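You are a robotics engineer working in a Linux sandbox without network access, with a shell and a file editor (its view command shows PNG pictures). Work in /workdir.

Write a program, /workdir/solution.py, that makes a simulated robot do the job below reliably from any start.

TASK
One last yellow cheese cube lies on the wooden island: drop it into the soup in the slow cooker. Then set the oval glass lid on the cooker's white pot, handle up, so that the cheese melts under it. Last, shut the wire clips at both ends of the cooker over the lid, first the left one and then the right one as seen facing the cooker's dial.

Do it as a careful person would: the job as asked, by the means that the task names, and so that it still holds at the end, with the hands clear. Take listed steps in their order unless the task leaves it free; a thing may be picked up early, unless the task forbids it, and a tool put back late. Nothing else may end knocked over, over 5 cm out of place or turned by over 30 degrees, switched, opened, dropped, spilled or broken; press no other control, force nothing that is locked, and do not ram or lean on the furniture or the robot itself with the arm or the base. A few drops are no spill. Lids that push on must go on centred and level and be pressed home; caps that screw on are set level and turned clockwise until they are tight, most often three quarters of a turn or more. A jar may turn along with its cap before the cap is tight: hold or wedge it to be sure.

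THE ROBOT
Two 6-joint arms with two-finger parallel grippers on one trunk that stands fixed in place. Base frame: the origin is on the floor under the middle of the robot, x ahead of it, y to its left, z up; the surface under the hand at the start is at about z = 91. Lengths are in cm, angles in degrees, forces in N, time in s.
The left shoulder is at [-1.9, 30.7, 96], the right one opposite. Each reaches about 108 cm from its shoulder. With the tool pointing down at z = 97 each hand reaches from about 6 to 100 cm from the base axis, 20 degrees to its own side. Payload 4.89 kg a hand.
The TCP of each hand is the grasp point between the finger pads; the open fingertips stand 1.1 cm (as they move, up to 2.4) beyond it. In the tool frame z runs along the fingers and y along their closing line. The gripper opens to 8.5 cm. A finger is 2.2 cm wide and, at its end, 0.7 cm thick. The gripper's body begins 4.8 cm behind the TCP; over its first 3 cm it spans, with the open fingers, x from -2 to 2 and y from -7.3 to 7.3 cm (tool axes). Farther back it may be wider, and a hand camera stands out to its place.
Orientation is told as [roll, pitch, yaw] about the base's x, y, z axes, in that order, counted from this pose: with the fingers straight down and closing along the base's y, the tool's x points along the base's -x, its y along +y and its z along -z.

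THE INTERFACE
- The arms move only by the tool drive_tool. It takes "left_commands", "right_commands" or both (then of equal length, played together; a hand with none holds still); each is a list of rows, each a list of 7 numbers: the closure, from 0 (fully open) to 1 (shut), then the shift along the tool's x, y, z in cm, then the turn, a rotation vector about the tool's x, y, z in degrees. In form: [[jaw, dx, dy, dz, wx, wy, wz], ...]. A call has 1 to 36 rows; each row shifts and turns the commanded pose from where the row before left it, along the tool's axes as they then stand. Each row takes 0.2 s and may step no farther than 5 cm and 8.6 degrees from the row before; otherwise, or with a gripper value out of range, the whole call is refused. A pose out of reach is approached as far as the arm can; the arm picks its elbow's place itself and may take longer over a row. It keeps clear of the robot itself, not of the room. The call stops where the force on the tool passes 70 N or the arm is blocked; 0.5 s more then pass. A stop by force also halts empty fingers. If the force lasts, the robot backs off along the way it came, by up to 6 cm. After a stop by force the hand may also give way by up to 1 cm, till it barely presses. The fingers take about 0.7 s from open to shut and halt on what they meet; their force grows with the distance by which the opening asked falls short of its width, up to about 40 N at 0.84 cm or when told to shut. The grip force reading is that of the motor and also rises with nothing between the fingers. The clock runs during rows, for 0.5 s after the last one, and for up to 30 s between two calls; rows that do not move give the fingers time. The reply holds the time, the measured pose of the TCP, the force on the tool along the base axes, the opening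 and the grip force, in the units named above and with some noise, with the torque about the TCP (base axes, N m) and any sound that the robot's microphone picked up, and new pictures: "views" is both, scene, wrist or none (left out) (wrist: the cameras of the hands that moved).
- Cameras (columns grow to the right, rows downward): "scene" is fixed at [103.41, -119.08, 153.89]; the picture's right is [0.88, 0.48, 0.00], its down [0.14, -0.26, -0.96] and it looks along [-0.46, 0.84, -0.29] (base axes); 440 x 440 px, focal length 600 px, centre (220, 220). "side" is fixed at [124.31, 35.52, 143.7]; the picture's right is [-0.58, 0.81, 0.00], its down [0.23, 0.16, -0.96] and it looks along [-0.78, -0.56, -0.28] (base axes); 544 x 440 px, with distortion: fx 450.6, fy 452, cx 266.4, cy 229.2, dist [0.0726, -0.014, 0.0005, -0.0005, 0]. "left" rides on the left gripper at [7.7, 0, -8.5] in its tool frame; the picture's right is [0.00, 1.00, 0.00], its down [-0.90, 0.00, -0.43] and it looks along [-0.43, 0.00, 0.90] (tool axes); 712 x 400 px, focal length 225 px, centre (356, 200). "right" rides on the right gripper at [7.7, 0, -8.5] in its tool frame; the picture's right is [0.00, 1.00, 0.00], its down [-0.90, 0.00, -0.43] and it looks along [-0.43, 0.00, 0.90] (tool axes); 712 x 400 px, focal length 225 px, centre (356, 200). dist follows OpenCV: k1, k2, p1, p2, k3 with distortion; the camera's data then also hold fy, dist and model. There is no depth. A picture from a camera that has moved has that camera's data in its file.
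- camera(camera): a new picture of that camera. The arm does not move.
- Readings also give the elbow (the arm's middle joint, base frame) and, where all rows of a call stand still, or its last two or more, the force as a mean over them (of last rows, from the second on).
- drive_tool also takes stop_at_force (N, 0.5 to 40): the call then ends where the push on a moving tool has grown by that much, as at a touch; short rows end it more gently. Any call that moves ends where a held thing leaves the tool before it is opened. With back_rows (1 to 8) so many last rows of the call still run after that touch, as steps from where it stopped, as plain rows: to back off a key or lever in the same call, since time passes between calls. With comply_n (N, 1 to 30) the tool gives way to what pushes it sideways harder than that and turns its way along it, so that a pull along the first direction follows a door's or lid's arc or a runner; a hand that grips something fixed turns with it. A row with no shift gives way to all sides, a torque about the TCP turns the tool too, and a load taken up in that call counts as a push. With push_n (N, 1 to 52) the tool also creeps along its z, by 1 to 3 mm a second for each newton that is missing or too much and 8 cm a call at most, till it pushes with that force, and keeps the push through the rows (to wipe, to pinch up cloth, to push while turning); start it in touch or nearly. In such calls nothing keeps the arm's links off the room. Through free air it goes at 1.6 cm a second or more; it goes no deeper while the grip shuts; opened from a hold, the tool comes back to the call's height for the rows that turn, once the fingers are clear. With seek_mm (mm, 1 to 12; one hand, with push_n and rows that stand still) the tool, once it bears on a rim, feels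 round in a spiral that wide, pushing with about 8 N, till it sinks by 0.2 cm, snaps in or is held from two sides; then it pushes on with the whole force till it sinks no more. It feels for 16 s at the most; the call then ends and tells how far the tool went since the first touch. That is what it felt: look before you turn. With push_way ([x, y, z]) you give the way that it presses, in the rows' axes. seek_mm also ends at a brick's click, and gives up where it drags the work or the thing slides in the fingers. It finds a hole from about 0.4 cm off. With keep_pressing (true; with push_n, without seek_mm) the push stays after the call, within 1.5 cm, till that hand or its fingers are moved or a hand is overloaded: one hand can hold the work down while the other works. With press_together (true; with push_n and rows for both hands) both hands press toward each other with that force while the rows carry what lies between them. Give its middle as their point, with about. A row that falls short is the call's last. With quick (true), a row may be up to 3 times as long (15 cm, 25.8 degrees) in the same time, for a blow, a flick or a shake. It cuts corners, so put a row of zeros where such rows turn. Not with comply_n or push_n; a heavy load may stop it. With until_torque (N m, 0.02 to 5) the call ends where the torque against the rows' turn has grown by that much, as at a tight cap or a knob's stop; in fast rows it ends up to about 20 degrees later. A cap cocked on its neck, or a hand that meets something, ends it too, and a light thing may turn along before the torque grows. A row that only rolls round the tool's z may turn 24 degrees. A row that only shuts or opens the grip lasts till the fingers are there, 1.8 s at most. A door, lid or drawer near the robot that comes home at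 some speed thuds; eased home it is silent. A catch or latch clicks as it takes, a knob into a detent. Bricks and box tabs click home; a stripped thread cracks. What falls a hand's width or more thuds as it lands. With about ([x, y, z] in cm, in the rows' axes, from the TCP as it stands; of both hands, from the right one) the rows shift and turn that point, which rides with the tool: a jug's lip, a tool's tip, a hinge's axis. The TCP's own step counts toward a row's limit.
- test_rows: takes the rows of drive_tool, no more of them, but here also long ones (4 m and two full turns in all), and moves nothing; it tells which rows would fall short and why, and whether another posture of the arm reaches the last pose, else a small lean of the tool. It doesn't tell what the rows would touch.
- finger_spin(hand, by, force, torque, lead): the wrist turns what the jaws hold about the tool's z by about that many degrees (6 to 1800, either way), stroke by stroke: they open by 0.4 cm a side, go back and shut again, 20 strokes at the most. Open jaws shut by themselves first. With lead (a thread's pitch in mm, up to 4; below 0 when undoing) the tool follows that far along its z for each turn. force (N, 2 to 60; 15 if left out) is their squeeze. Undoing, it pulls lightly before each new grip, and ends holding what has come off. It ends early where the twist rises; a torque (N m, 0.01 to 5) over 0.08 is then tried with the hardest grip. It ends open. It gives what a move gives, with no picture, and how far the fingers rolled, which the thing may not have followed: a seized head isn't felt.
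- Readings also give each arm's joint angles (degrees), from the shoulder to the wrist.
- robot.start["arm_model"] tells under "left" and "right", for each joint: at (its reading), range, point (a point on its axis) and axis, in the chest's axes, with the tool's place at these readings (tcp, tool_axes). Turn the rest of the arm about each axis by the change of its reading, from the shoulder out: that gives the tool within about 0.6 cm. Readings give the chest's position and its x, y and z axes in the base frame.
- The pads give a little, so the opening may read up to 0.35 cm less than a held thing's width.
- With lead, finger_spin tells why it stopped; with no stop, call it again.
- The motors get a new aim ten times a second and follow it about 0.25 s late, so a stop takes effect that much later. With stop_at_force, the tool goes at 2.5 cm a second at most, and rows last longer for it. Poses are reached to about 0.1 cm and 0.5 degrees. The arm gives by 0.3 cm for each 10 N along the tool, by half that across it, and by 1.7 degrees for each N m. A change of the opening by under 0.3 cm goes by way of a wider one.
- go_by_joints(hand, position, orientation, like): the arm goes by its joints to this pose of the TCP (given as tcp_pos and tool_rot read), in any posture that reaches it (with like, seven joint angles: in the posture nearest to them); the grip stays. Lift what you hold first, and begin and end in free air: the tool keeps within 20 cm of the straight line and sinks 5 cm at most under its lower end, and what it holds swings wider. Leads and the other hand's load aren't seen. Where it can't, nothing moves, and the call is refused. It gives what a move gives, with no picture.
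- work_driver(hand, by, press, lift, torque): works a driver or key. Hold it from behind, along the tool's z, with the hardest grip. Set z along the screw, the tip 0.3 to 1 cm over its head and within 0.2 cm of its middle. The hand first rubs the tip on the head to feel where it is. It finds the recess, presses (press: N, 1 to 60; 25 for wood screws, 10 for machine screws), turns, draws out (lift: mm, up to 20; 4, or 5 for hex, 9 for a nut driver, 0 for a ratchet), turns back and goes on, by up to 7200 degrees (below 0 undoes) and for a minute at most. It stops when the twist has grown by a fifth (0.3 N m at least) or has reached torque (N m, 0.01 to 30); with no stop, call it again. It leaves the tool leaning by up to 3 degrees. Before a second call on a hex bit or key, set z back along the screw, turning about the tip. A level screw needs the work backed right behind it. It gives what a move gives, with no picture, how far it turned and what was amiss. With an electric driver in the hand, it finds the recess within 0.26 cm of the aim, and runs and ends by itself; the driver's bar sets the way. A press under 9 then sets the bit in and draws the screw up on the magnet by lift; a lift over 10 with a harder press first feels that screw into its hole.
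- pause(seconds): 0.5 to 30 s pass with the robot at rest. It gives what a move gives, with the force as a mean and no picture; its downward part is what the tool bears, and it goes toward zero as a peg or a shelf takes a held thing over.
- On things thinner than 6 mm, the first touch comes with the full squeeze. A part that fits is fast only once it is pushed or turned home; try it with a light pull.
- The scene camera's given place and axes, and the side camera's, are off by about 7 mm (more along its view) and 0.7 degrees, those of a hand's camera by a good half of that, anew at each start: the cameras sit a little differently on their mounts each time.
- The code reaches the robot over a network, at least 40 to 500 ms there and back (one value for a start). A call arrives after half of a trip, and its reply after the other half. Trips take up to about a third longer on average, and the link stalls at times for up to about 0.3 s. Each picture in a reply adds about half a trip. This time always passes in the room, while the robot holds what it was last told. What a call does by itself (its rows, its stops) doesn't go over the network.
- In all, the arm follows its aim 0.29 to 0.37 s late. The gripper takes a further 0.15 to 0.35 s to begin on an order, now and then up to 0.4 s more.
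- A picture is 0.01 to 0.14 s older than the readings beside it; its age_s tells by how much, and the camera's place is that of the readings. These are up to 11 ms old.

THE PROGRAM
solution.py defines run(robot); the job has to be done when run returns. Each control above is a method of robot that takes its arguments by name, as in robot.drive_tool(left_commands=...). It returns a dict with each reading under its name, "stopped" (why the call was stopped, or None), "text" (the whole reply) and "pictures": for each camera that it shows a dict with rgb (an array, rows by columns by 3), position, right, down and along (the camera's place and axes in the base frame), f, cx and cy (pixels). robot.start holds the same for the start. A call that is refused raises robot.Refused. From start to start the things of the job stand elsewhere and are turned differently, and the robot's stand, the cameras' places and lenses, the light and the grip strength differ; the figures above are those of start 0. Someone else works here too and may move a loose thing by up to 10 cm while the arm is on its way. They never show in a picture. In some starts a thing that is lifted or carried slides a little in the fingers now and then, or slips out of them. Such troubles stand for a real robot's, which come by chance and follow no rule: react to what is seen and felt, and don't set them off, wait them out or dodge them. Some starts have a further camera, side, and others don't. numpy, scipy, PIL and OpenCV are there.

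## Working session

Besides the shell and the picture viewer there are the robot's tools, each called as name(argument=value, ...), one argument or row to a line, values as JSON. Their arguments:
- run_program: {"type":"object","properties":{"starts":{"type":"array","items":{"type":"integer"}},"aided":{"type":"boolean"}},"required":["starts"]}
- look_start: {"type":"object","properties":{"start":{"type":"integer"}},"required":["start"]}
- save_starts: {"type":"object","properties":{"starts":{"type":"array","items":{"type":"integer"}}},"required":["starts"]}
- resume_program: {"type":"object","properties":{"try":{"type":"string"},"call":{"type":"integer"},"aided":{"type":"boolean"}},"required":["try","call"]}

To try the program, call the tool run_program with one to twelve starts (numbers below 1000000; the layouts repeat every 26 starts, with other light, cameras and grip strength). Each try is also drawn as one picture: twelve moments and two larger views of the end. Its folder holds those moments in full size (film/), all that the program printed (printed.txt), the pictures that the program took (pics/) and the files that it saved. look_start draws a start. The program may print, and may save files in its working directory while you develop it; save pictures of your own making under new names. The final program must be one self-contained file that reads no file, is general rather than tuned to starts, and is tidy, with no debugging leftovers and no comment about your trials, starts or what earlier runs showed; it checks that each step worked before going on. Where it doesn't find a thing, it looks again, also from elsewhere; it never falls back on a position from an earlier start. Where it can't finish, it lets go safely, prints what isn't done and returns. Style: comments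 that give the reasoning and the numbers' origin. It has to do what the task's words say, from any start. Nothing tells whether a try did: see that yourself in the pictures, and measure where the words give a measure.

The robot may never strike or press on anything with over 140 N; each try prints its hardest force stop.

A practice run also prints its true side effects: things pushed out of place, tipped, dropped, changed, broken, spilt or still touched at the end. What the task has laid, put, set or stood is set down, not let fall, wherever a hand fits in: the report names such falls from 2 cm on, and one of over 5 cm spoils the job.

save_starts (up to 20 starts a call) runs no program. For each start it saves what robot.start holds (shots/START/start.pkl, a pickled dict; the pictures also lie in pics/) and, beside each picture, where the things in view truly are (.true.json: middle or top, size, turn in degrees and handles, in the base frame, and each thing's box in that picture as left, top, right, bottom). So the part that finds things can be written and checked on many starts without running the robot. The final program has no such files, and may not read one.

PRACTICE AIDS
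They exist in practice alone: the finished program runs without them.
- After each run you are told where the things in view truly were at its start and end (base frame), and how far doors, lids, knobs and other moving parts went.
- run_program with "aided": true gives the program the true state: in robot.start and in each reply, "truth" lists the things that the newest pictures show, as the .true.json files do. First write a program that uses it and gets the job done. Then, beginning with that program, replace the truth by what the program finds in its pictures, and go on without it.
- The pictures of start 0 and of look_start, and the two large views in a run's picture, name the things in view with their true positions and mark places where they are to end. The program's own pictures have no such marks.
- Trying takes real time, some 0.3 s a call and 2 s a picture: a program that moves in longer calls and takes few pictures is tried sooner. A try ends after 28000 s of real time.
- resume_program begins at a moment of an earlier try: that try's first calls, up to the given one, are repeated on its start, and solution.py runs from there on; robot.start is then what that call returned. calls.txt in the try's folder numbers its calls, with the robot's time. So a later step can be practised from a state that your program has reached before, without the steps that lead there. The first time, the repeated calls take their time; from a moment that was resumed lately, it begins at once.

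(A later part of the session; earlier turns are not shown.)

```bash
cd /workdir && ls && wc -l src/* && cat dev/mk.sh && cat src/a_head.py src/b_arm.py
```

```text
__pycache__
dev
m2.py
mont.py
pics
runs
shots
solution.py
src
start0
summ.py
v
  150 src/a_head.py
  273 src/b_arm.py
  116 src/c_shapes.py
  256 src/c_sight.py
  178 src/d_plan.py
  388 src/e_job.py
 1361 total
cd /workdir; cat src/a_head.py src/b_arm.py src/c_shapes.py src/c_sight.py src/d_plan.py src/e_job.py "$@" > solution.py; python3 -m py_compile solution.py; python3 -m pyflakes solution.py 2>/dev/null; wc -l solution.py
"""Cheese into the slow cooker, lid on, left clip shut, right clip shut.

Only the two hand cameras are used: they get close to the work, and the
errors of their mounts can be fitted together with the things they see.
Lengths are in cm, angles in degrees, forces in N, places in the base frame.
"""
import copy
import itertools

import cv2
import numpy as np
from scipy import ndimage
from scipy.spatial.transform import Rotation

# ---------------------------------------------------------------- dimensions
# The things' sizes were measured in rectified close-ups of the hand cameras.
TABLE = 91.0             # the island's top, as the robot's description gives it
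ISLAND_FRONT = 52.0      # its near edge runs this far before the cooker's middle

CUBE, CUBE_HEIGHT = 1.85, 1.6       # the cheese cube

# Lid and pot share one frame: x along the long axis, towards the right clip,
# y away from the dial, z up from the seat that the lid's foot rests on.
SEAT = 20.8              # the seat's height over the island
SOUP = -1.8              # the soup's level, with the chunks that stand out of it
RIM_TOP = 0.9            # the pot's rim stands this much over the seat
BAR_HEIGHT = 6.5         # the handle's bar, along x, over the lid's foot
BAR_WIDTH = 1.5
BAR_OVER_GLASS = 3.3     # from the bar's middle down to the dome
CATCHES = np.array([[-14.2, -0.75, 4.0], [14.2, -0.75, 4.0]])      # their top faces
# The clips' hinges.  They lie off the centre line, and so do the lid's
# catches, by the same amounts: the lid fits the clips one way round only.
HINGE = {"left": np.array([-18.75, -0.55, -1.5]),
         "right": np.array([18.75, -0.97, -1.5])}
CLIP_OPEN, CLIP_SHUT = 16.0, 90.0   # the lever's angle over the horizontal
CLIP_BACK = 0.55         # the thumb plate's back, behind the lever's line

FULL_GAP = 8.5
FINGER_TIP = 2.35        # nearly shut fingers end this far beyond the TCP
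PAD_WIDTH, PAD_THICK = 2.2, 0.7
CAMERA_AT = np.array([7.7, 0.0, -8.5])      # in the tool frame

UP = np.array([0.0, 0.0, 1.0])
TOOL_DOWN = np.diag([-1.0, 1.0, -1.0])      # the pose that tool_rot counts from


class Trouble(Exception):
    """A step can't be finished."""


# ------------------------------------------------------------------ geometry
def unit(v):
    v = np.asarray(v, float)
    return v / np.linalg.norm(v, axis=-1, keepdims=True)


def dot(a, b):
    return np.sum(a * b, axis=-1)


def wrap(angle):
    return (angle + 180.0) % 360.0 - 180.0


def heading(angle):
    a = np.radians(angle)
    return np.stack([np.cos(a), np.sin(a), np.zeros_like(a)], axis=-1)


def turn(axis, angle):
    """Rotation matrix (or matrices, for several angles) about an axis."""
    return Rotation.from_rotvec(np.multiply.outer(np.radians(angle), axis)).as_matrix()


def angle_between(a, b):
    return np.degrees(Rotation.from_matrix(a.T @ b).magnitude())


def pointing(azimuth, tilt):
    """A direction that leans from straight down towards an azimuth."""
    return heading(azimuth) * np.sin(np.radians(tilt)) - UP * np.cos(np.radians(tilt))


def tool_axes(along, closing):
    """The tool's axes for fingers along one direction, closing along another."""
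    x = unit(np.cross(closing, along))
    return np.column_stack([x, np.cross(along, x), along])


class Pose:
    """A place with axes: of a tool, a camera or a thing."""

    def __init__(self, p, R):
        self.p, self.R = np.asarray(p, float), np.asarray(R, float)

    @classmethod
    def level(cls, x, y, z, yaw):
        return cls([x, y, z], turn(UP, yaw))

    @property
    def yaw(self):
        return np.degrees(np.arctan2(self.R[1, 0], self.R[0, 0]))

    @property
    def tilt(self):
        return np.degrees(np.arccos(min(1.0, abs(self.R[2, 2]))))

    def __matmul__(self, other):
        return Pose(self.p + self.R @ other.p, self.R @ other.R)

    def inverse(self):
        return Pose(-self.R.T @ self.p, self.R.T)

    def out(self, points):
        """From this frame into the outer one."""
        return np.asarray(points) @ self.R.T + self.p

    def into(self, points):
        return (np.asarray(points) - self.p) @ self.R

    def shifted(self, by):
        return Pose(self.p + by, self.R)

    def backed(self, by):
        """Drawn back along its own z."""
        return self.shifted(-by * self.R[:, 2])

    def nudged(self, six):
        """Shifted (cm) and turned (degrees) a little along its own axes."""
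        return self @ Pose(six[:3], Rotation.from_rotvec(six[3:], degrees=True).as_matrix())


def line(a, b, step=4.0, extra_twist=0.0):
    """Poses from a (left out) to b, close enough together to be rows.

    The fingers swing the shortest way while the tool twists about them;
    extra_twist (a full turn) takes that twist the other way round.
    """
    axis = np.cross(a.R[:, 2], b.R[:, 2])
    swing = np.degrees(np.arctan2(np.linalg.norm(axis), a.R[:, 2] @ b.R[:, 2]))
    axis = unit(axis) if swing > 1e-4 else UP
    rest = (turn(axis, swing) @ a.R).T @ b.R
    twist = np.degrees(np.arctan2(rest[1, 0], rest[0, 0])) + extra_twist
    # Rows may be 5 cm and 8.6 degrees long.
    n = int(max(np.linalg.norm(b.p - a.p) / step, np.hypot(swing, twist) / 7.5)) + 1
    t = np.arange(1, n + 1) / n
    axes = turn(axis, swing * t) @ a.R @ turn(UP, twist * t)
    return [Pose(a.p + (b.p - a.p) * s, R) for s, R in zip(t, axes)]


# ------------------------------------------------------------------ the arms
PLENTY = 2.0             # room to spare beyond this is worth nothing more
HOVER = 2.4              # a load is aimed from this height: 1.5 cm over the pot's rim
CLEAR = 6.0              # drawn back this far, the fingers are clear of what they held


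class Column:
    """An obstacle: an upright oval column that ends at a height."""

    def __init__(self, pose, centre, half_axes, top):
        self.frame = Pose.level(*pose.out([*centre, top]), pose.yaw)
        self.half_axes = np.array(half_axes, float)

    def distance(self, points):
        local = self.frame.into(points)
        scaled = local[..., :2] / self.half_axes
        size = np.linalg.norm(scaled, axis=-1)
        # First-order distance to an ellipse.
        beside = size * (size - 1) / (np.linalg.norm(scaled / self.half_axes, axis=-1) + 1e-9)
        above = local[..., 2]
        return np.where((beside > 0) & (above > 0), np.hypot(beside, above),
                        np.maximum(beside, above))


def cooker_columns(pot, clips=True):
    """Body, dial and (with their handles) the two clips."""
    columns = [Column(pot, (0, 0), (18.0, 14.3), RIM_TOP), Column(pot, (0, -14), (4, 3), -10)]
    if clips:
        columns += [Column(pot, (side * 20.5, -0.75), (4.5, 4.5), 4.7) for side in (-1, 1)]
    return columns


def lid_columns(lid):
    """Glass, handle and the two catches."""
    return [Column(lid, (0, 0), (15.2, 12.3), 2.5), Column(lid, (0, 0), (5.2, 1.5), 7.4),
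            *(Column(lid, (side * 14.3, -0.75), (1.8, 2.0), 5.0) for side in (-1, 1))]


class Room:
    """What an arm has to keep clear of: columns, the island, and balls round the other arm."""

    def __init__(self, columns, island_front, balls):
        self.columns, self.island_front, self.balls = columns, island_front, balls

    def beside(self, centres, radii):
        """The least gap between balls and what stands on the island."""
        return min((column.distance(centres) - radii).min() for column in self.columns)

    def clearance(self, centres, radii):
        others, other_radii = self.balls
        apart = np.linalg.norm(centres[..., None, :] - others, axis=-1) - other_radii
        return min(self.beside(centres, radii), (centres[..., 2] - TABLE - radii).min(),
                   (apart.min(axis=-1) - radii).min())


def finger_balls(path, gap):
    """Balls round the fingers' ends and middle joints, for each pose."""
    local = [[0, side * (gap / 2 + out), z] for side in (-1, 1)
             for out, z in ((0.4, 1.0), (1.8, -2.7))]
    return np.array([pose.out(local) for pose in path]), np.array([1.5, 1.9] * 2)


class Arm:
    """One arm: its kinematics, its clearance and its moves."""

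    # Balls (x, y, z, radius; tool frame) round the gripper's body, its
    # knuckles, the camera and the box opposite, from a side view of the hand.
    HAND = np.array([[0, 0, -9, 4.3], [0, 0, -14, 4.3], [0, 0, -19, 4.5], [0, 5.4, -7, 1.9],
                     [0, -5.4, -7, 1.9], [7.9, 0, -10, 2.3], [-4.2, 0, -10.5, 2.6]])
    # The shoulder's housing hangs as low as the island.  It ends 20.5 cm
    # beside the first axis and is 6 cm in radius.
    HOUSING = 20.5, 6.0

    def __init__(self, robot, name, state):
        self.robot, self.name, self.state = robot, name, state
        self.side = 1 if name == "left" else -1
        self.jaw = float(np.clip(1 - self.gap / FULL_GAP, 0, 1))
        self.clicks = 0
        model = robot.start["arm_model"][name]
        chest = np.array(robot.start["chest position"])
        point, axis = np.array(model["point"]) + chest, np.array(model["axis"])
        tcp = np.array(model["tcp"]) + chest
        along = np.array(model["tool_axes"])[2]
        self.limits = np.array(model["range"])[[0, 1, 3, 4, 5, 6]]
        self.base = np.array([*point[0][:2], point[1][2]])

        def across(v):
            return np.linalg.norm(v - axis[1] * (v @ axis[1]))

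        self.upper, self.fore = across(point[3] - point[1]), across(point[4] - point[3])
        self.hand_length = (tcp - point[5]) @ along
        wrist = tcp - along * self.hand_length
        self.wrist_length = np.linalg.norm(wrist - point[5])
        self.offset = (wrist - self.base) @ axis[1]

    # Readings.
    @property
    def pose(self):
        rot = Rotation.from_euler("xyz", self.state[f"{self.name}_tool_rot"], degrees=True)
        return Pose(self.state[f"{self.name}_tcp_pos"], rot.as_matrix() @ TOOL_DOWN)

    @property
    def gap(self):
        return self.state[f"{self.name}_finger_gap"]

    # Kinematics.
    def posture(self, path):
        """Joint angles, spare reach, and balls round the links, for each pose.

        Three parallel joints in the middle give a closed form; it keeps to
        the posture that the arms start in (elbow up, wrist not flipped).
        """
        p, R = np.array([pose.p for pose in path]), np.array([pose.R for pose in path])
        along = R[:, :, 2]
        wrist = p - along * self.hand_length
        to_wrist = wrist - self.base
        radius = np.maximum(np.hypot(to_wrist[:, 0], to_wrist[:, 1]), 1e-6)
        swing = np.degrees(np.arctan2(to_wrist[:, 1], to_wrist[:, 0])
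                           - np.arcsin(np.clip(self.offset / radius, -1, 1)))
        ahead, normal = heading(swing), heading(swing + 90)
        link = unit(np.cross(along, normal) + 1e-9)
        fore_end = wrist - link * self.wrist_length - normal * self.offset
        out, up = dot(fore_end - self.base, ahead), fore_end[:, 2] - self.base[2]
        span = np.hypot(out, up)
        bend = np.arccos(np.clip((span ** 2 - self.upper ** 2 - self.fore ** 2)
                                 / (2 * self.upper * self.fore), -1, 1))
        lean = np.arctan2(out, up) - np.arctan2(self.fore * np.sin(bend),
                                                self.upper + self.fore * np.cos(bend))
        pitch = lean + bend + np.arctan2(link[:, 2], dot(link, ahead))
        square = np.cross(link, along)
        roll = np.arctan2(dot(np.cross(square, R[:, :, 1]), along), dot(square, R[:, :, 1]))
        joints = np.column_stack([
            -self.side * swing, np.degrees(lean), np.degrees(bend), np.degrees(pitch),
            np.degrees(np.arccos(np.clip(-self.side * dot(along, normal), -1, 1))),
            -self.side * np.degrees(np.unwrap(roll))])
        spare = np.minimum(self.upper + self.fore - span, radius - abs(self.offset) - 4)

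        elbow = self.base + self.upper * (ahead * np.sin(lean)[:, None]
                                          + UP * np.cos(lean)[:, None])
        beside = normal * self.offset
        balls = [(elbow, 7), (elbow + beside, 7), (0.5 * elbow + 0.5 * fore_end, 5),
                 (0.25 * elbow + 0.75 * fore_end, 5), (fore_end, 6.5),
                 (fore_end + beside, 7), (wrist, 7)]
        balls += [(p + R @ ball[:3], ball[3]) for ball in self.HAND]
        return (joints, spare, np.stack([centre for centre, _ in balls], axis=1),
                np.array([size for _, size in balls], float))

    def balls(self, path):
        """Centres and radii of balls round all that the arm takes up along a path."""
        parts = self.posture(path)[2:], finger_balls(path, self.gap)
        return (np.vstack([centres.reshape(-1, 3) for centres, _ in parts]),
                np.concatenate([np.tile(radii, len(path)) for _, radii in parts]))

    def margin(self, path, room, fingers=False):
        """The least room to spare along a path, in cm; below 0 it isn't safe.

        With fingers, they too have to stay in free air.
        """
        joints, spare, centres, radii = self.posture(path)
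        slack = np.minimum(joints - self.limits[:, 0], self.limits[:, 1] - joints).min()
        # The wrist whips round where its two outer axes line up (0 and 180),
        # and the forearm nears the upper arm at a sharp elbow.
        slack = min(slack - 4, 68 - np.abs(joints[:, 4] - 90).max(), 156 - joints[:, 2].max())
        forward = np.radians(np.maximum(-joints[:, 0].min(), 0))
        housing = self.base[0] + self.HOUSING @ np.array([np.sin(forward), np.cos(forward)])
        # 1 cm of spare reach keeps the elbow bent by 18 degrees; 3 degrees
        # at a joint count as 1 cm.
        margins = [spare.min() - 1, slack / 3, room.island_front - housing - 0.5,
                   room.clearance(centres, radii) - 0.5]
        if fingers:
            margins.append(room.clearance(*finger_balls(path, self.gap)) - 0.5)
        return min(margins)

    def route(self, goal, room):
        """A free way to a pose: straight, or over and round the things.  None if there is none."""
        start = self.pose
        # The last joint's range decides which way round the tool twists.
        roll = [self.posture([pose])[0][0, 5] for pose in (start, goal)]
        # A tight place at either end doesn't count against a way.
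        leaving = min(0.0, self.margin([start], room, True) - 0.5)
        enough = np.clip(self.margin([goal], room, True) - 0.3, -0.3, PLENTY)
        best, way = 0.0, None
        for rise, back in itertools.product((0, 8, 16, 28, 40), (0, 12)):
            # Over 135 cm the hand is well clear of the cooker; beyond 55 cm
            # it may have to come back before it can rise.
            a, b = (pose.shifted([-back * (pose.p[0] > 55), 0,
                                  max(0, min(rise, 135 - pose.p[2]))]) for pose in (start, goal))
            for twist in (0, 360, -360):
                path = line(start, a) + line(a, b, extra_twist=twist) + line(b, goal)
                rolls = self.posture([start] + path)[0][:, 5]
                if abs(rolls[-1] - rolls[0] - (roll[1] - roll[0])) < 90:
                    break
            if self.margin(path[:2], room, True) >= leaving:
                margin = self.margin(path[2:], room, True)
                if margin >= enough:
                    return path
                if margin > best:
                    best, way = margin, path
        return way

    # Moves.
    def rows(self, path):
        rows, last = [], self.pose
        for pose in path:
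            step = last.inverse() @ pose
            rows.append([self.jaw, *step.p,
                         *Rotation.from_matrix(step.R).as_rotvec(degrees=True)])
            last = pose
        return [[float(value) for value in row] for row in rows]

    def drive(self, rows, **options):
        """Plays rows; tells why they were stopped, or None."""
        for first in range(0, len(rows), 36):
            reply = self.robot.drive_tool(**{f"{self.name}_commands": rows[first:first + 36]},
                                          **options)
            self.state.update(reply)
            self.clicks += "click" in reply["text"]
            if reply["stopped"]:
                return reply["stopped"]
        return None

    def follow(self, path, **options):
        return self.drive(self.rows(path), **options)

    def cruise(self, path):
        """Follows a path through free air; only the loss of a load may cut that short."""
        stopped = self.follow(path)
        if stopped and "left the tool" not in stopped:
            raise Trouble(stopped)

    def move(self, goal, step=4.0, **options):
        return self.follow(line(self.pose, goal, step), **options)

    def settle(self, goal):
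        """Works off the 0.2 cm or so that the joints' friction leaves."""
        for _ in range(3):
            if np.linalg.norm(self.pose.p - goal.p) < 0.08 and angle_between(self.pose.R, goal.R) < 0.25:
                break
            self.move(goal)

    def grip(self, gap):
        self.jaw = float(np.clip(1 - gap / FULL_GAP, 0, 1))
        # News of a thing that has slipped out may stop the first call.
        if self.drive([[self.jaw, 0, 0, 0, 0, 0, 0]]):
            self.drive([[self.jaw, 0, 0, 0, 0, 0, 0]])

    def feel_down(self, goal):
        """Lowers a load until it is borne; tells how far over the goal that was."""
        self.settle(goal.shifted(UP * HOVER))
        self.move(goal.shifted(-UP * 0.6), 0.25, stop_at_force=5)
        return self.pose.p[2] - goal.p[2]

    def let_go(self, opening):
        self.grip(opening)
        self.move(self.pose.backed(CLEAR), 2)

    def put_down(self, goal, opening):
        self.feel_down(goal)
        self.let_go(opening)

    def holds(self, width):
        """Whether the shut fingers are kept apart by a thing of this width."""
        # They need a moment to close up behind a thing that has just gone.
        self.state.update(self.robot.pause(seconds=0.5))
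        return abs(self.gap - width) < 0.6

    @property
    def parking(self):
        """Upright over its own shoulder, the hand turned away from the work."""
        along = pointing(90 * self.side, 40)
        return Pose([24, 45 * self.side, 146], tool_axes(along, [0, 1, 0]))
```

```bash
cd /workdir && cat src/c_shapes.py src/c_sight.py
```

```text
# -------------------------------------------------------------------- shapes
class Wires:
    """Short pieces of round wire, whose outlines stand for a thing's.

    A piece of a solid's rounded edge is an outline only where its normal
    lies within `span` degrees of `facing`; that of a rod is one all round.
    A shiny rod shows no dependable outline, but a highlight along its top.
    Marks are the parts that tell one end of a thing from the other.
    """

    def __init__(self, points, radius, facing=UP, span=180, shiny=False, mark=False, step=0.6):
        points = np.asarray(points, float)
        along = np.r_[0, np.cumsum(np.linalg.norm(np.diff(points, axis=0), axis=1))]
        cuts = np.linspace(0, along[-1], max(2, int(along[-1] / step) + 1))

        def at(values, places):
            values = np.broadcast_to(values, points.shape)
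            return np.column_stack([np.interp(places, along, column) for column in values.T])

        middles = (cuts[1:] + cuts[:-1]) / 2
        self.table = np.column_stack([
            at(points, middles), unit(np.diff(at(points, cuts), axis=0)),
            unit(at(facing, middles)),
            np.tile([radius, np.cos(np.radians(span)), shiny, mark, cuts[1]], (len(middles), 1))])

    def __add__(self, other):
        both = copy.copy(self)
        both.table = np.vstack([self.table, other.table])
        return both

    def outline(self, eye):
        """For an eye in the thing's frame: points, outward normals, shiny, mark, lengths."""
        point, tangent, facing = np.split(self.table[:, :9], 3, axis=1)
        radius, limit, shiny, mark, length = self.table[:, 9:].T
        view = unit(eye - point)
        beside = unit(np.cross(tangent, view))
        # The lamps hang overhead; a highlight is where the normal halves
        # the angle between their light and the view.
        halfway = view + UP
        halfway = unit(halfway - tangent * dot(halfway, tangent)[:, None])
        parts = [(halfway, beside, shiny > 0)]
        parts += [(normal, normal, (shiny == 0) & (dot(normal, facing) >= limit))
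                  for normal in (beside, -beside)]
        points = [(point + radius[:, None] * out)[seen] for out, _, seen in parts]
        return (np.vstack(points), np.vstack([normal[seen] for _, normal, seen in parts]),
                *(np.concatenate([column[seen] for *_, seen in parts])
                  for column in (shiny > 0, mark > 0, length)))


def oval(half_x, half_y, z, angles=np.arange(0, 361, 3)):
    return heading(np.asarray(angles, float)) * [half_x, half_y, 0] + UP * z


def box(centre, size, radius, step=0.6):
    """The twelve edges of a box that is rounded by a radius."""
    half, edges = np.array(size) / 2 - radius, []
    for axis, signs in itertools.product(range(3), itertools.product((-1, 1), repeat=2)):
        facing = np.insert(signs, axis, 0)
        ends = [centre + half * np.insert(signs, axis, end) for end in (-1, 1)]
        edges.append(Wires(ends, radius, facing, 45, step=step))
    return sum(edges[1:], edges[0])


class Shape:
    """How a thing looks.

    Its wires serve the exact fit.  Its probes serve the search: places that
    are stronger in its tone than the two at a given offset on either side.
    Twins are turns after which it looks much the same.
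    """

    def __init__(self, tone, height, wires, probes, yaws, twins, tries, least, share):
        self.tone, self.height, self.wires = tone, height, wires
        self.probes, self.yaws, self.twins, self.tries = probes, yaws, twins, tries
        self.least, self.share = least, share


def pot_shape():
    # The lip is an oval with both ends drawn out into flat ears.
    ear = [(13.7, -7.0, 0.2), (16.8, -3.55, 0.17), (16.8, 3.55, 0.17), (13.7, 7.0, 0.2)]
    disc = heading(np.arange(0, 361, 15.0))[:, [0, 2, 1]]
    wires = Wires(disc * 4.06 + [0, -12.9, -13.4], 0.2, disc, 90, mark=True)      # the dial
    for side in (-1, 1):
        angles = np.arange(34, 147, 4.0) * side
        # From 30 degrees under the horizontal on, the lip fades into its own shade.
        wires += Wires(oval(16.17, 13.2, 0.21, angles), 0.84, heading(angles) + 0.58 * UP, 60)
        wires += Wires(np.multiply(ear, [side, 1, 1]), 0.88, [side, 0, 0.58], 60)
    angles = np.arange(0, 360, 12.0)
    probes = list(zip(oval(15.6, 12.6, 0.5, angles), 3.6 * heading(angles)))
    return Shape("white", SEAT, wires, probes, range(0, 180, 10), (0, 180), 3, least=35, share=0.55)


def lid_shape():
    bend = heading(np.arange(0, 91, 15.0))[:, [0, 2, 1]] * 1.23 + [3.27, 0, BAR_HEIGHT - 1.2]
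    half = np.vstack([[4.5, 0, 3.6], bend])
    wires = Wires(np.vstack([half, half[::-1] * [-1, 1, 1]]), BAR_WIDTH / 2)
    wires += Wires(oval(14.8, 11.82, 0.47), 0.27, shiny=True)
    angles = np.arange(22.5, 360, 15)
    angles = angles[np.abs(heading(angles)[:, 0]) < 0.95]
    probes = list(zip(oval(14.8, 11.8, 0.7, angles), 1.5 * heading(angles)))
    probes += [((x, 0, BAR_HEIGHT), (0, 2.0, 0)) for x in np.arange(-4.0, 4.5)]
    corners = np.array([[1, 1, 0], [-1, 1, 0], [-1, -1, 0], [1, -1, 0], [1, 1, 0]])
    for x, y, z in CATCHES:
        wires += Wires(corners * [0.9, 1.5, 0] + [x, y, z], 0.1, corners, 90, mark=True, step=0.4)
        probes += [((x, across, z), (2.5, 0, 0)) for across in (-0.5, 0.5)]
    return Shape("white", 0, wires, probes, range(0, 180, 6), (0, 180), 3, least=30, share=0.55)


def cube_shape():
    wires = box(np.zeros(3), (CUBE, CUBE, CUBE_HEIGHT), 0.3, step=0.2)
    probes = [((0, 0, 0.3), 2.8 * heading(angle)) for angle in np.arange(0, 180, 15.0)]
    return Shape("yellow", CUBE_HEIGHT / 2, wires, probes, [0], (0, 22, 45, 67), 8,
                 least=3.5, share=0.7)


SHAPES = {"pot": pot_shape(), "lid": lid_shape(), "cube": cube_shape()}
# --------------------------------------------------------------------- sight
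class Picture:
    """A hand camera's picture, and which parts of it the robot hides."""

    def __init__(self, data, hand, gap, balls):
        self.hand, self.gap, self.balls = hand, gap, balls
        axes = np.column_stack([data["right"], data["down"], data["along"]])
        self.camera = Pose(data["position"], Rotation.from_matrix(axes).as_matrix())
        # Pixel centres lie half a pixel inside the picture's corner.
        self.f, self.centre = data["f"], np.array([data["cx"], data["cy"]]) - 0.5
        self.rgb = data["rgb"].astype(np.float32)
        red, green, blue = np.moveaxis(self.rgb, 2, 0)
        # Wood and soup have little blue; wood has little green as well.
        self.tones = {"white": np.minimum(np.minimum(red, green), blue),
                      "yellow": 2 * green - red / 2 - 1.5 * blue}
        free = np.zeros(red.shape, np.uint8)
        free[3:-3, 3:-3] = 1
        # The hand's own fingers, as traced in its pictures with 10 px to spare.
        tip = 20 * gap / 2
        for side in (-1, 1):
            finger = [(tip - 14, 215), (tip + 28, 215), (tip + 65, 272), (tip + 135, 280),
                      (356, 400), (0, 400), (0, 345), (tip - 14, 345)]
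            cv2.fillPoly(free, [np.int32([(data["cx"] + side * u, v) for u, v in finger])], 0)
        self.free = free

    def project(self, local):
        """Pixels for points in the camera's frame."""
        return self.centre + self.f * local[..., :2] / np.maximum(local[..., 2:], 0.1)

    @staticmethod
    def sample(image, pixels):
        return ndimage.map_coordinates(image, [pixels[..., 1], pixels[..., 0]], order=1)

    def shows(self, camera, points):
        """Whether points are in the picture and not behind a hand or an arm."""
        local = camera.into(points)
        seen = (local[..., 2] > 3) & (self.sample(self.free, self.project(local)) > 0)
        rays, reach = unit(points - camera.p), np.linalg.norm(local, axis=-1)
        for centre, radius in zip(*self.balls):
            nearest = np.clip(rays @ (centre - camera.p), 0, reach)
            seen &= np.linalg.norm(camera.p + rays * nearest[..., None] - centre, axis=-1) > radius
        return seen

    def contrasts(self, tone, pixels, normals, shiny, scale, reach):
        """Searches across outlines: offsets (px) to the best edge or highlight, its contrast.

        scale is each point's px per cm, reach how many px to look to either side.
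        """
        steps = np.linspace(-1, 1, 25)
        offsets = reach[:, None] * steps
        tangents = normals[:, ::-1] * [1, -1]

        def profile(shift):
            centres = pixels[:, None] + (offsets + shift[:, None])[..., None] * normals[:, None]
            return np.mean([self.sample(self.tones[tone], centres + tangents[:, None] * along)
                            for along in (-1, 0, 1)], axis=0)

        # The steel ring's highlight has died away 0.3 cm to either side.
        width = np.where(shiny, np.maximum(1.8, 0.3 * scale), np.maximum(1.0, 0.07 * scale))
        width = np.maximum(width, offsets[:, 1] - offsets[:, 0])
        inside, middle, outside = profile(-width), profile(0 * width), profile(width)
        contrast = np.where(shiny[:, None], middle - (inside + outside) / 2
                            - np.abs(inside - outside) / 4, inside - outside)
        # Among peaks, nearer ones are preferred.
        peaks = np.zeros_like(contrast)
        inner = contrast[:, 1:-1]
        peaks[:, 1:-1] = inner * ((inner >= contrast[:, :-2]) & (inner >= contrast[:, 2:]))
        best = np.clip(np.argmax(peaks * (1 - 0.6 * steps ** 2), axis=1), 1, len(steps) - 2)
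        rows = np.arange(len(best))
        before, peak, after = (contrast[rows, best + k] for k in (-1, 0, 1))
        between = np.clip((after - before) / np.maximum(4 * peak - 2 * (before + after), 1e-6), -1, 1)
        return offsets[rows, best] + between * reach * (steps[1] - steps[0]), peaks[rows, best]


class Belief:
    """Where the things are and how the hand cameras sit, with joint uncertainty.

    It is an iterated Kalman filter.  Its state is a nudge (shift and turn)
    of each camera on its mount and of each thing.  Views of one thing from
    different sides thus calibrate the cameras for all that they see later.
    """

    NAMES = "left", "right", "pot", "lid", "cube"
    # The mounts are off by about 4 mm, more along the view, and 0.4 degrees.
    MOUNT = 0.3, 0.3, 0.6, 0.35, 0.35, 0.35
    STANDING = 2, 2, 0.04, 0.1, 0.1, 15       # level on the island, somewhere near here
    LOOSE = 0.8, 0.8, 0.8, 3, 3, 4            # in the fingers, or askew on the rim

    def __init__(self):
        self.poses = {hand: Pose(np.zeros(3), np.eye(3)) for hand in self.NAMES[:2]}
        self.covariance = np.diag(np.square(self.MOUNT * 2 + self.STANDING * 3))
        self.quality = self.evidence = self.marks = 0.0

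    def slot(self, name):
        return slice(6 * self.NAMES.index(name), 6 * self.NAMES.index(name) + 6)

    def camera(self, picture):
        return picture.camera @ self.poses[picture.hand]

    def supposing(self, name, pose, spread):
        """A belief that forgets where a thing was, and takes it to be near a pose."""
        other, slot = copy.deepcopy(self), self.slot(name)
        other.poses[name] = pose
        other.covariance[slot] = other.covariance[:, slot] = 0
        other.covariance[slot, slot] = np.diag(np.square(spread))
        return other

    def shows(self, picture, points, name):
        """Whether points of a thing are clear of the robot, the cooker and the lid."""
        camera = self.camera(picture)
        seen = picture.shows(camera, points)
        # Flat ovals that hide what lies behind them: two through the cooker, one round the lid.
        screens = [("pot", 17.0, 14.1, -0.8), ("pot", 15.0, 12.0, -7.0)]
        screens += [("lid", 15.7, 12.7, 0.4)] * (name == "pot")
        for owner, half_x, half_y, height in screens:
            if owner in self.poses:
                eye, local = self.poses[owner].into(camera.p), self.poses[owner].into(points)
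                part = (eye[2] - height) / np.maximum(eye[2] - local[..., 2:], 1e-6)
                crossing = (eye + (local - eye) * part)[..., :2] / [half_x, half_y]
                seen &= (part[..., 0] > 1) | (part[..., 0] < 0) | (dot(crossing, crossing) > 1)
        return seen

    def compare(self, name, picture, reach):
        """A thing's outline against a picture: Jacobian, offsets, weights, hits and so on."""
        shape, thing, camera = SHAPES[name], self.poses[name], self.camera(picture)
        outline = shape.wires.outline(thing.into(camera.p))
        seen = self.shows(picture, thing.out(outline[0]), name)
        points, normals, shiny, mark, lengths = (column[seen] for column in outline)
        relative = camera.inverse() @ thing
        local = relative.out(points)
        pixels, scale = picture.project(local), picture.f / local[:, 2]
        across = unit(picture.project(relative.out(points + 0.01 * normals)) - pixels + 1e-9)
        reach = np.maximum(2.5, reach * scale)
        offsets, contrast = picture.contrasts(shape.tone, pixels, across, shiny, scale, reach)

        slope = np.column_stack([across, -dot(across, local[:, :2]) / local[:, 2]]) * scale[:, None]
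        own = slope @ relative.R
        jacobian = np.zeros((len(points), len(self.covariance)))
        jacobian[:, self.slot(picture.hand)] = -np.hstack([slope, np.radians(np.cross(local, slope))])
        jacobian[:, self.slot(name)] = np.hstack([own, np.radians(np.cross(points, own))])
        # Edges are good to 0.4 px and 0.06 cm, the ring's highlight to twice
        # that.  Neighbours err alike: a whole outline counts as a dozen or two.
        error = np.hypot(0.4, 0.06 * scale) * (1 + shiny)
        trust = np.clip(contrast / 40, 0, 1) * np.clip(1 - (offsets / (0.8 * reach)) ** 2, 0, 1) ** 2
        hits = (contrast > 12) & (np.abs(offsets) < 2 * error)
        weights = trust * lengths / (shape.least / 7) / error ** 2
        return jacobian, offsets, weights, hits, mark, lengths

    def fitted(self, name, pictures, reach=1.2):
        """The belief after seeing a thing, if it is within reach (cm) of where it is expected.

        Its quality is the share of the outline in view that was met; its
        evidence is by how many cm that exceeds a half, and marks is the
        same for the marks alone.
        """
        other, prior = copy.deepcopy(self), np.linalg.inv(self.covariance)
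        nudge = np.zeros(len(prior))
        for window in np.geomspace(reach, 0.3, 7):
            jacobian, offsets, weights, hits, mark, lengths = (
                np.concatenate(part) for part in
                zip(*(other.compare(name, picture, window) for picture in pictures)))
            other.covariance = np.linalg.inv(prior + jacobian.T @ (jacobian * weights[:, None]))
            nudge = other.covariance @ jacobian.T @ (weights * (offsets + jacobian @ nudge))
            other.poses = {key: pose.nudged(nudge[self.slot(key)])
                           for key, pose in self.poses.items()}
        other.quality = lengths[hits].sum() / max(lengths.sum(), SHAPES[name].least)
        other.evidence = lengths @ (hits - 0.5)
        other.marks = lengths @ ((hits - 0.5) * mark)
        return other

    def shows_well(self, name):
        return self.quality >= SHAPES[name].share

    def tracked(self, name, pose, spread, pictures):
        """The belief after seeing a thing that may have strayed 2 or 3 cm from a pose."""
        near = self.supposing(name, pose, spread)
        strayed = near.fitted(name, pictures, 2.5).poses[name]
        return max(near.fitted(name, pictures),
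                   self.supposing(name, strayed, spread).fitted(name, pictures),
                   key=lambda fit: fit.evidence)

    def candidates(self, name, pictures):
        """Poses on the island where a thing's probes answer best."""
        shape, cell = SHAPES[name], 0.5
        # Farther than both arms reach, with a border for the probes.
        x, y = np.meshgrid(np.arange(-10, 135, cell), np.arange(-100, 85, cell), indexing="ij")
        border = int(21 / cell)

        def shifted(image, by):
            i, j = (border + np.rint(by[:2] / cell)).astype(int)
            return image[i:len(x) - 2 * border + i, j:x.shape[1] - 2 * border + j]

        scores = np.zeros((len(shape.yaws), *shifted(x, np.zeros(2)).shape), np.float32)
        for picture, height in itertools.product(pictures, {place[2] for place, _ in shape.probes}):
            plane = np.dstack([x, y, np.full_like(x, TABLE + shape.height + height)])
            pixels = picture.project(self.camera(picture).into(plane))
            tone = picture.tones[shape.tone]
            plain = picture.sample(tone, pixels)
            # The strongest tone nearby makes up for the grid and the mounts' errors.
            strong = ndimage.maximum_filter(picture.sample(ndimage.maximum_filter(tone, 2), pixels), 3)
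            seen = self.shows(picture, plane, name)
            for score, yaw in zip(scores, shape.yaws):
                axes = turn(UP, yaw)
                for place, offset in shape.probes:
                    if place[2] == height:
                        place, offset = axes @ place, axes @ offset
                        beside = np.maximum(shifted(plain, place + offset), shifted(plain, place - offset))
                        answer = np.clip((shifted(strong, place) - beside - 15) / 60, 0, 1)
                        score += shifted(seen, place) * (answer - 0.3)
        best = ndimage.gaussian_filter(scores.max(axis=0), 1)
        peaks = np.argwhere((best == ndimage.maximum_filter(best, 11)) & (best > 0))
        for i, j in sorted(peaks, key=lambda peak: -best[tuple(peak)])[:shape.tries]:
            yield Pose.level(x[i + border, 0], y[0, j + border], TABLE + shape.height,
                             shape.yaws[np.argmax(scores[:, i, j])])

    def searched(self, name, pictures, sure=True):
        """The belief after a search of the whole island, or None.

        With sure, it also has to be clear which way round the thing lies.
        """
        shape, fits = SHAPES[name], []
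        for pose in self.candidates(name, pictures):
            rough = self.supposing(name, pose, self.STANDING).fitted(name, pictures, 2.2).poses[name]
            for twin in shape.twins:
                pose = Pose.level(*rough.p[:2], pose.p[2], rough.yaw + twin)
                fits.append(self.supposing(name, pose, self.STANDING).fitted(name, pictures))
        best = max((fit for fit in fits if fit.shows_well(name)),
                   key=lambda fit: fit.evidence, default=None)
        if best is None or best.evidence < shape.least / 2:
            return None
        if 180 not in shape.twins:
            return best
        # Either way round, most of the outline fits: the marks have to decide.
        there = [fit for fit in fits if np.linalg.norm(fit.poses[name].p - best.poses[name].p) < 2.5]
        best = max(there, key=lambda fit: fit.marks)
        rival = max([fit.marks for fit in there
                     if abs(wrap(fit.poses[name].yaw - best.poses[name].yaw)) > 90], default=0)
        # One catch in full view is worth up to 5 cm, the dial up to 13.
        return best if not sure or (best.marks > 2 and best.marks > rival + 3) else None

    def open_soup(self, pictures):
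        """(cost, place in the pot's frame) where pictures show plain broth between the chunks."""
        cell = 0.2
        x, y = np.meshgrid(np.arange(-12, 12.1, cell), np.arange(-9, 9.1, cell))
        plane = self.poses["pot"].out(np.dstack([x, y, np.full_like(x, SOUP)]))
        edges = sum(ndimage.gaussian_gradient_magnitude(picture.sample(
            picture.rgb[..., 0], picture.project(self.camera(picture).into(plane))), 1)
            for picture in pictures)
        # Averaged over the cube's size, every cm, 4 cm or more inside the wall.
        busy = ndimage.gaussian_filter(edges, 1.4 / cell)
        inside = np.hypot(x / 9, y / 6)[::5, ::5] <= 1
        x, y, busy = (grid[::5, ::5][inside] for grid in (x, y, busy))
        return [(3 * busy[i] / np.median(busy), np.array([x[i], y[i], SOUP]))
                for i in np.argsort(busy)[:25]]
```

```bash
cd /workdir && cat src/d_plan.py
```

```text
# ------------------------------------------------------------------ planning
def best_of(options, margin):
    """Among options (cost, *details), the one with the most margin for the least cost.

    It comes back with the margin that it lacks added to its cost; None if none is safe.
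    """
    best = None
    for cost, *details in sorted(options, key=lambda option: option[0]):
        if best and cost >= best[0]:
            break
        spare = margin(*details)
        cost += max(0.0, PLENTY - spare)
        if spare >= 0 and (not best or cost < best[0]):
            best = (cost, *details)
    return best


def view_poses(arm, target, distance, zenith, azimuth):
    """Tool poses that aim the camera at a target; first those near a wanted direction."""
    options = []
    for tilt, towards, roll in itertools.product((20, 35, 45, 55), range(-120, 121, 20),
                                                 (0, 45, -45, 90, -90, 135, -135, 165, -165)):
        along = pointing(towards, tilt)
        # The camera looks 25 degrees across the fingers, which hide the
        # picture's lower half: 8 degrees more put the target high in it.
        axes = tool_axes(along, heading(towards + 90)) @ turn(UP, roll) @ turn([0, 1, 0], 8)
        pose = Pose(target - distance * along - axes @ CAMERA_AT, axes)
        options.append((abs(tilt - zenith) / 20 + abs(wrap(towards - azimuth)) / 40
                        + angle_between(arm.pose.R, axes) / 200
                        + np.linalg.norm(pose.p - arm.pose.p) / 80, pose))
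    return [pose for _, pose in sorted(options, key=lambda option: option[0])]


CUBE_OPENING = 4.5       # leaves 1.3 cm on either side of the cube
CUBE_STOPS = 12, 4, 0    # the hand looks again this far short of its grasp


def cube_grasps():
    """(cost, tool pose in the cube's frame) for pinching it by two opposite faces."""
    for azimuth, tilt in itertools.product((0, 90, 180, 270), (0, -12, 12, -24, 24)):
        axes = tool_axes(pointing(azimuth, tilt), heading(azimuth + 90))
        # The pads' lowest corner stays 0.3 cm over what the cube lies on.
        low = FINGER_TIP * np.cos(np.radians(tilt)) + PAD_WIDTH / 2 * np.sin(np.radians(abs(tilt)))
        tcp = -axes[:, 2] * (FINGER_TIP - 0.9)
        tcp[2] = -CUBE_HEIGHT / 2 + 0.3 + low
        yield abs(tilt) / 20, Pose(tcp, axes)


def before_drop(pose):
    return pose.shifted(UP * 4).backed(6)


def plan_drop(arm, room, pot, spots):
    """(cost, tool pose) for letting the cube go just over the soup, or None."""
    azimuth = np.degrees(np.arctan2(*(pot.p - arm.base)[1::-1]))
    options = []
    for tilt, roll in itertools.product(range(0, 61, 10), (0, -25, 25, -155, 155)):
        # The closing line stays nearly level, or the cube might lie on a pad.
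        axes = tool_axes(pointing(azimuth, tilt), heading(azimuth + 90)) @ turn(UP, roll)
        # 1.2 cm keep the fingers dry; a far cooker may need them higher.
        options += [(cost + tilt / 60 + abs(roll) / 200 + rise / 2,
                     Pose(pot.out(spot) + UP * (1.2 + rise), axes).backed(FINGER_TIP - 0.7))
                    for (cost, spot), rise in itertools.product(spots, range(4))]
    return best_of(options, lambda pose: arm.margin([pose, before_drop(pose)], room))


def plan_cube(rooms, cube, pot, spots):
    """(cost, arm, grasp) for a hand that gets both to the cube and to the soup, or None."""
    def margin(arm, grasp):
        pose = cube @ grasp
        # The balls are 0.4 cm thicker than the pads.
        return min(arm.margin([pose, pose.backed(CUBE_STOPS[0])], rooms[arm]),
                   rooms[arm].beside(*finger_balls([pose], CUBE_OPENING)) + 0.4)

    drops = {arm: plan_drop(arm, room, pot, spots) for arm, room in rooms.items()}
    return best_of([(drop[0] + cost, arm, grasp) for arm, drop in drops.items() if drop
                    for cost, grasp in cube_grasps()], margin)


BAR_OPENING = 3.2        # leaves 0.85 cm on either side of the bar
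BAR_STOPS = 14, 5, 0
CARRY = 6.0              # the lid's foot over the seat, to pass the open clips (4.5)


def bar_grasps():
    """(cost, tool pose in the lid's frame) for pinching the handle's bar.

    The bar is round, so the fingers may come from any side.  Leaning them
    away from the robot is what lets the arm reach a far cooker.
    """
    half = BAR_OPENING / 2
    corners = np.array([[x * wide, y * (half + thick), z] for x in (-1, 1) for y in (-1, 1)
                        for wide, thick, z in ((1.1, 0.65, FINGER_TIP), (0.6, 1.25, 1.75))])
    leans = [(90, 0)] + list(itertools.product(range(45, 136, 15), range(10, 58, 5)))
    for (azimuth, tilt), way in itertools.product(leans, (1, -1)):
        along = pointing(azimuth, tilt)
        axes = tool_axes(along, way * np.cross(along, [1, 0, 0]))
        # As deep between the pads as leaves the fingers 0.7 cm over the glass.
        excess = (corners @ -axes[2]).max() - (BAR_OVER_GLASS - 0.7)
        shallow = max(0.0, excess / -along[2])
        if shallow < 1.3:
            yield (tilt / 30 + abs(along[0]) * 1.5,
                   Pose(UP * BAR_HEIGHT, axes).backed(shallow))


def lid_ways(lid, goal):
    """(cost, poses) for the lid's level ways from where it is to near a goal."""
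    if np.linalg.norm((lid.p - goal.p)[:2]) > 10:
        # High enough first, then turning on the way in from the dial's side.
        start = Pose.level(*lid.p[:2], max(lid.p[2], goal.p[2] + CARRY), lid.yaw)
        end = Pose(goal.out([0, -12, CARRY - 0.5]), goal.R)
    else:
        # On the spot.  Turned, it has to pass over clips or over utensils.
        rise = HOVER + 1 if abs(wrap(goal.yaw - lid.yaw)) < 15 else CARRY + 1
        start = Pose.level(*lid.p[:2], max(lid.p[2], goal.p[2] + rise), lid.yaw)
        end = goal.shifted(UP * rise)
    shortest = wrap(goal.yaw - lid.yaw)
    for twist in (0, -np.copysign(360, shortest)):
        yield abs(shortest + twist) / 200, line(lid, start, 3) + line(start, end, 3, twist)


def plan_lid(rooms, lid, goal):
    """(cost, arm, grasp, way) for taking the lid to a goal in one grip, or None."""
    def margin(arm, grasp, way):
        way = [lid] + way + line(way[-1], goal.shifted(UP * HOVER), 3) + [goal]
        return arm.margin([(lid @ grasp).backed(BAR_STOPS[0]), *(pose @ grasp for pose in way),
                           (goal @ grasp).backed(CLEAR)], rooms[arm])

    return best_of([(cost + turning, arm, grasp, way) for turning, way in lid_ways(lid, goal)
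                    for cost, grasp in bar_grasps() for arm in rooms], margin)


CLIP_CLEAR = 9.0         # drawn back this far, the fingers are well clear of a clip


def clip_frame(pot, side):
    """Origin on the hinge, x outwards, y away from the dial, z up."""
    outward = np.sign(HINGE[side][0])
    return Pose(pot.out(HINGE[side]), pot.R * [outward, 1, 1])


def clip_strokes(pot, side, tilt, inward, flip):
    """Tool poses that swing a clip shut against its stop, and poses that swing it back.

    The shut fingers serve as a rod, nearly along the hinge.  Pushing square
    to the lever from underneath can't jam, as a push from outside would at
    the open angle.
    """
    frame = clip_frame(pot, side)
    along = frame.R @ pointing(90 + inward, tilt)
    outward = frame.R @ heading(inward)
    axes = tool_axes(along, np.cross(along, flip * outward))

    def rod(angle, radius, behind, y):
        c, s = np.cos(np.radians(angle)), np.sin(np.radians(angle))
        return Pose(frame.out([radius * c + behind * s, y, radius * s - behind * c]), axes)

    # From the thumb plate's end, 1.3 cm clear of the cooker's handle, to its
    # middle.  The rod crosses the plate's near edge at the TCP.
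    shut = [rod(angle, np.interp(angle, (0, 60), (4.7, 3.9)),
                CLIP_BACK + np.interp(angle, (45, 90), (1.35, PAD_WIDTH / 2)), -1.55)
            for angle in np.arange(0, CLIP_SHUT + 1, 7.5)]
    # The rod's end fits between lever, catch, rim and wire with 0.6 cm all round.
    back = [rod(angle, 5.0, -1.8, -2.5) for angle in np.arange(CLIP_SHUT, 44, -7.5)]
    return shut, back


def plan_clip(rooms, pot, side):
    """(cost, arm, the angles for clip_strokes), or None."""
    def margin(arm, angles):
        return min(arm.margin([stroke[0].backed(CLIP_CLEAR)] + stroke, rooms[arm])
                   for stroke in clip_strokes(pot, side, *angles))

    return best_of([(abs(tilt - 65) / 20 + inward / 15 + (flip < 0) + (arm.name != side) / 2,
                     arm, (tilt, inward, flip)) for arm, tilt, inward, flip
                    in itertools.product(rooms, (55, 65, 75), (0, 10, 20), (1, -1))], margin)
```

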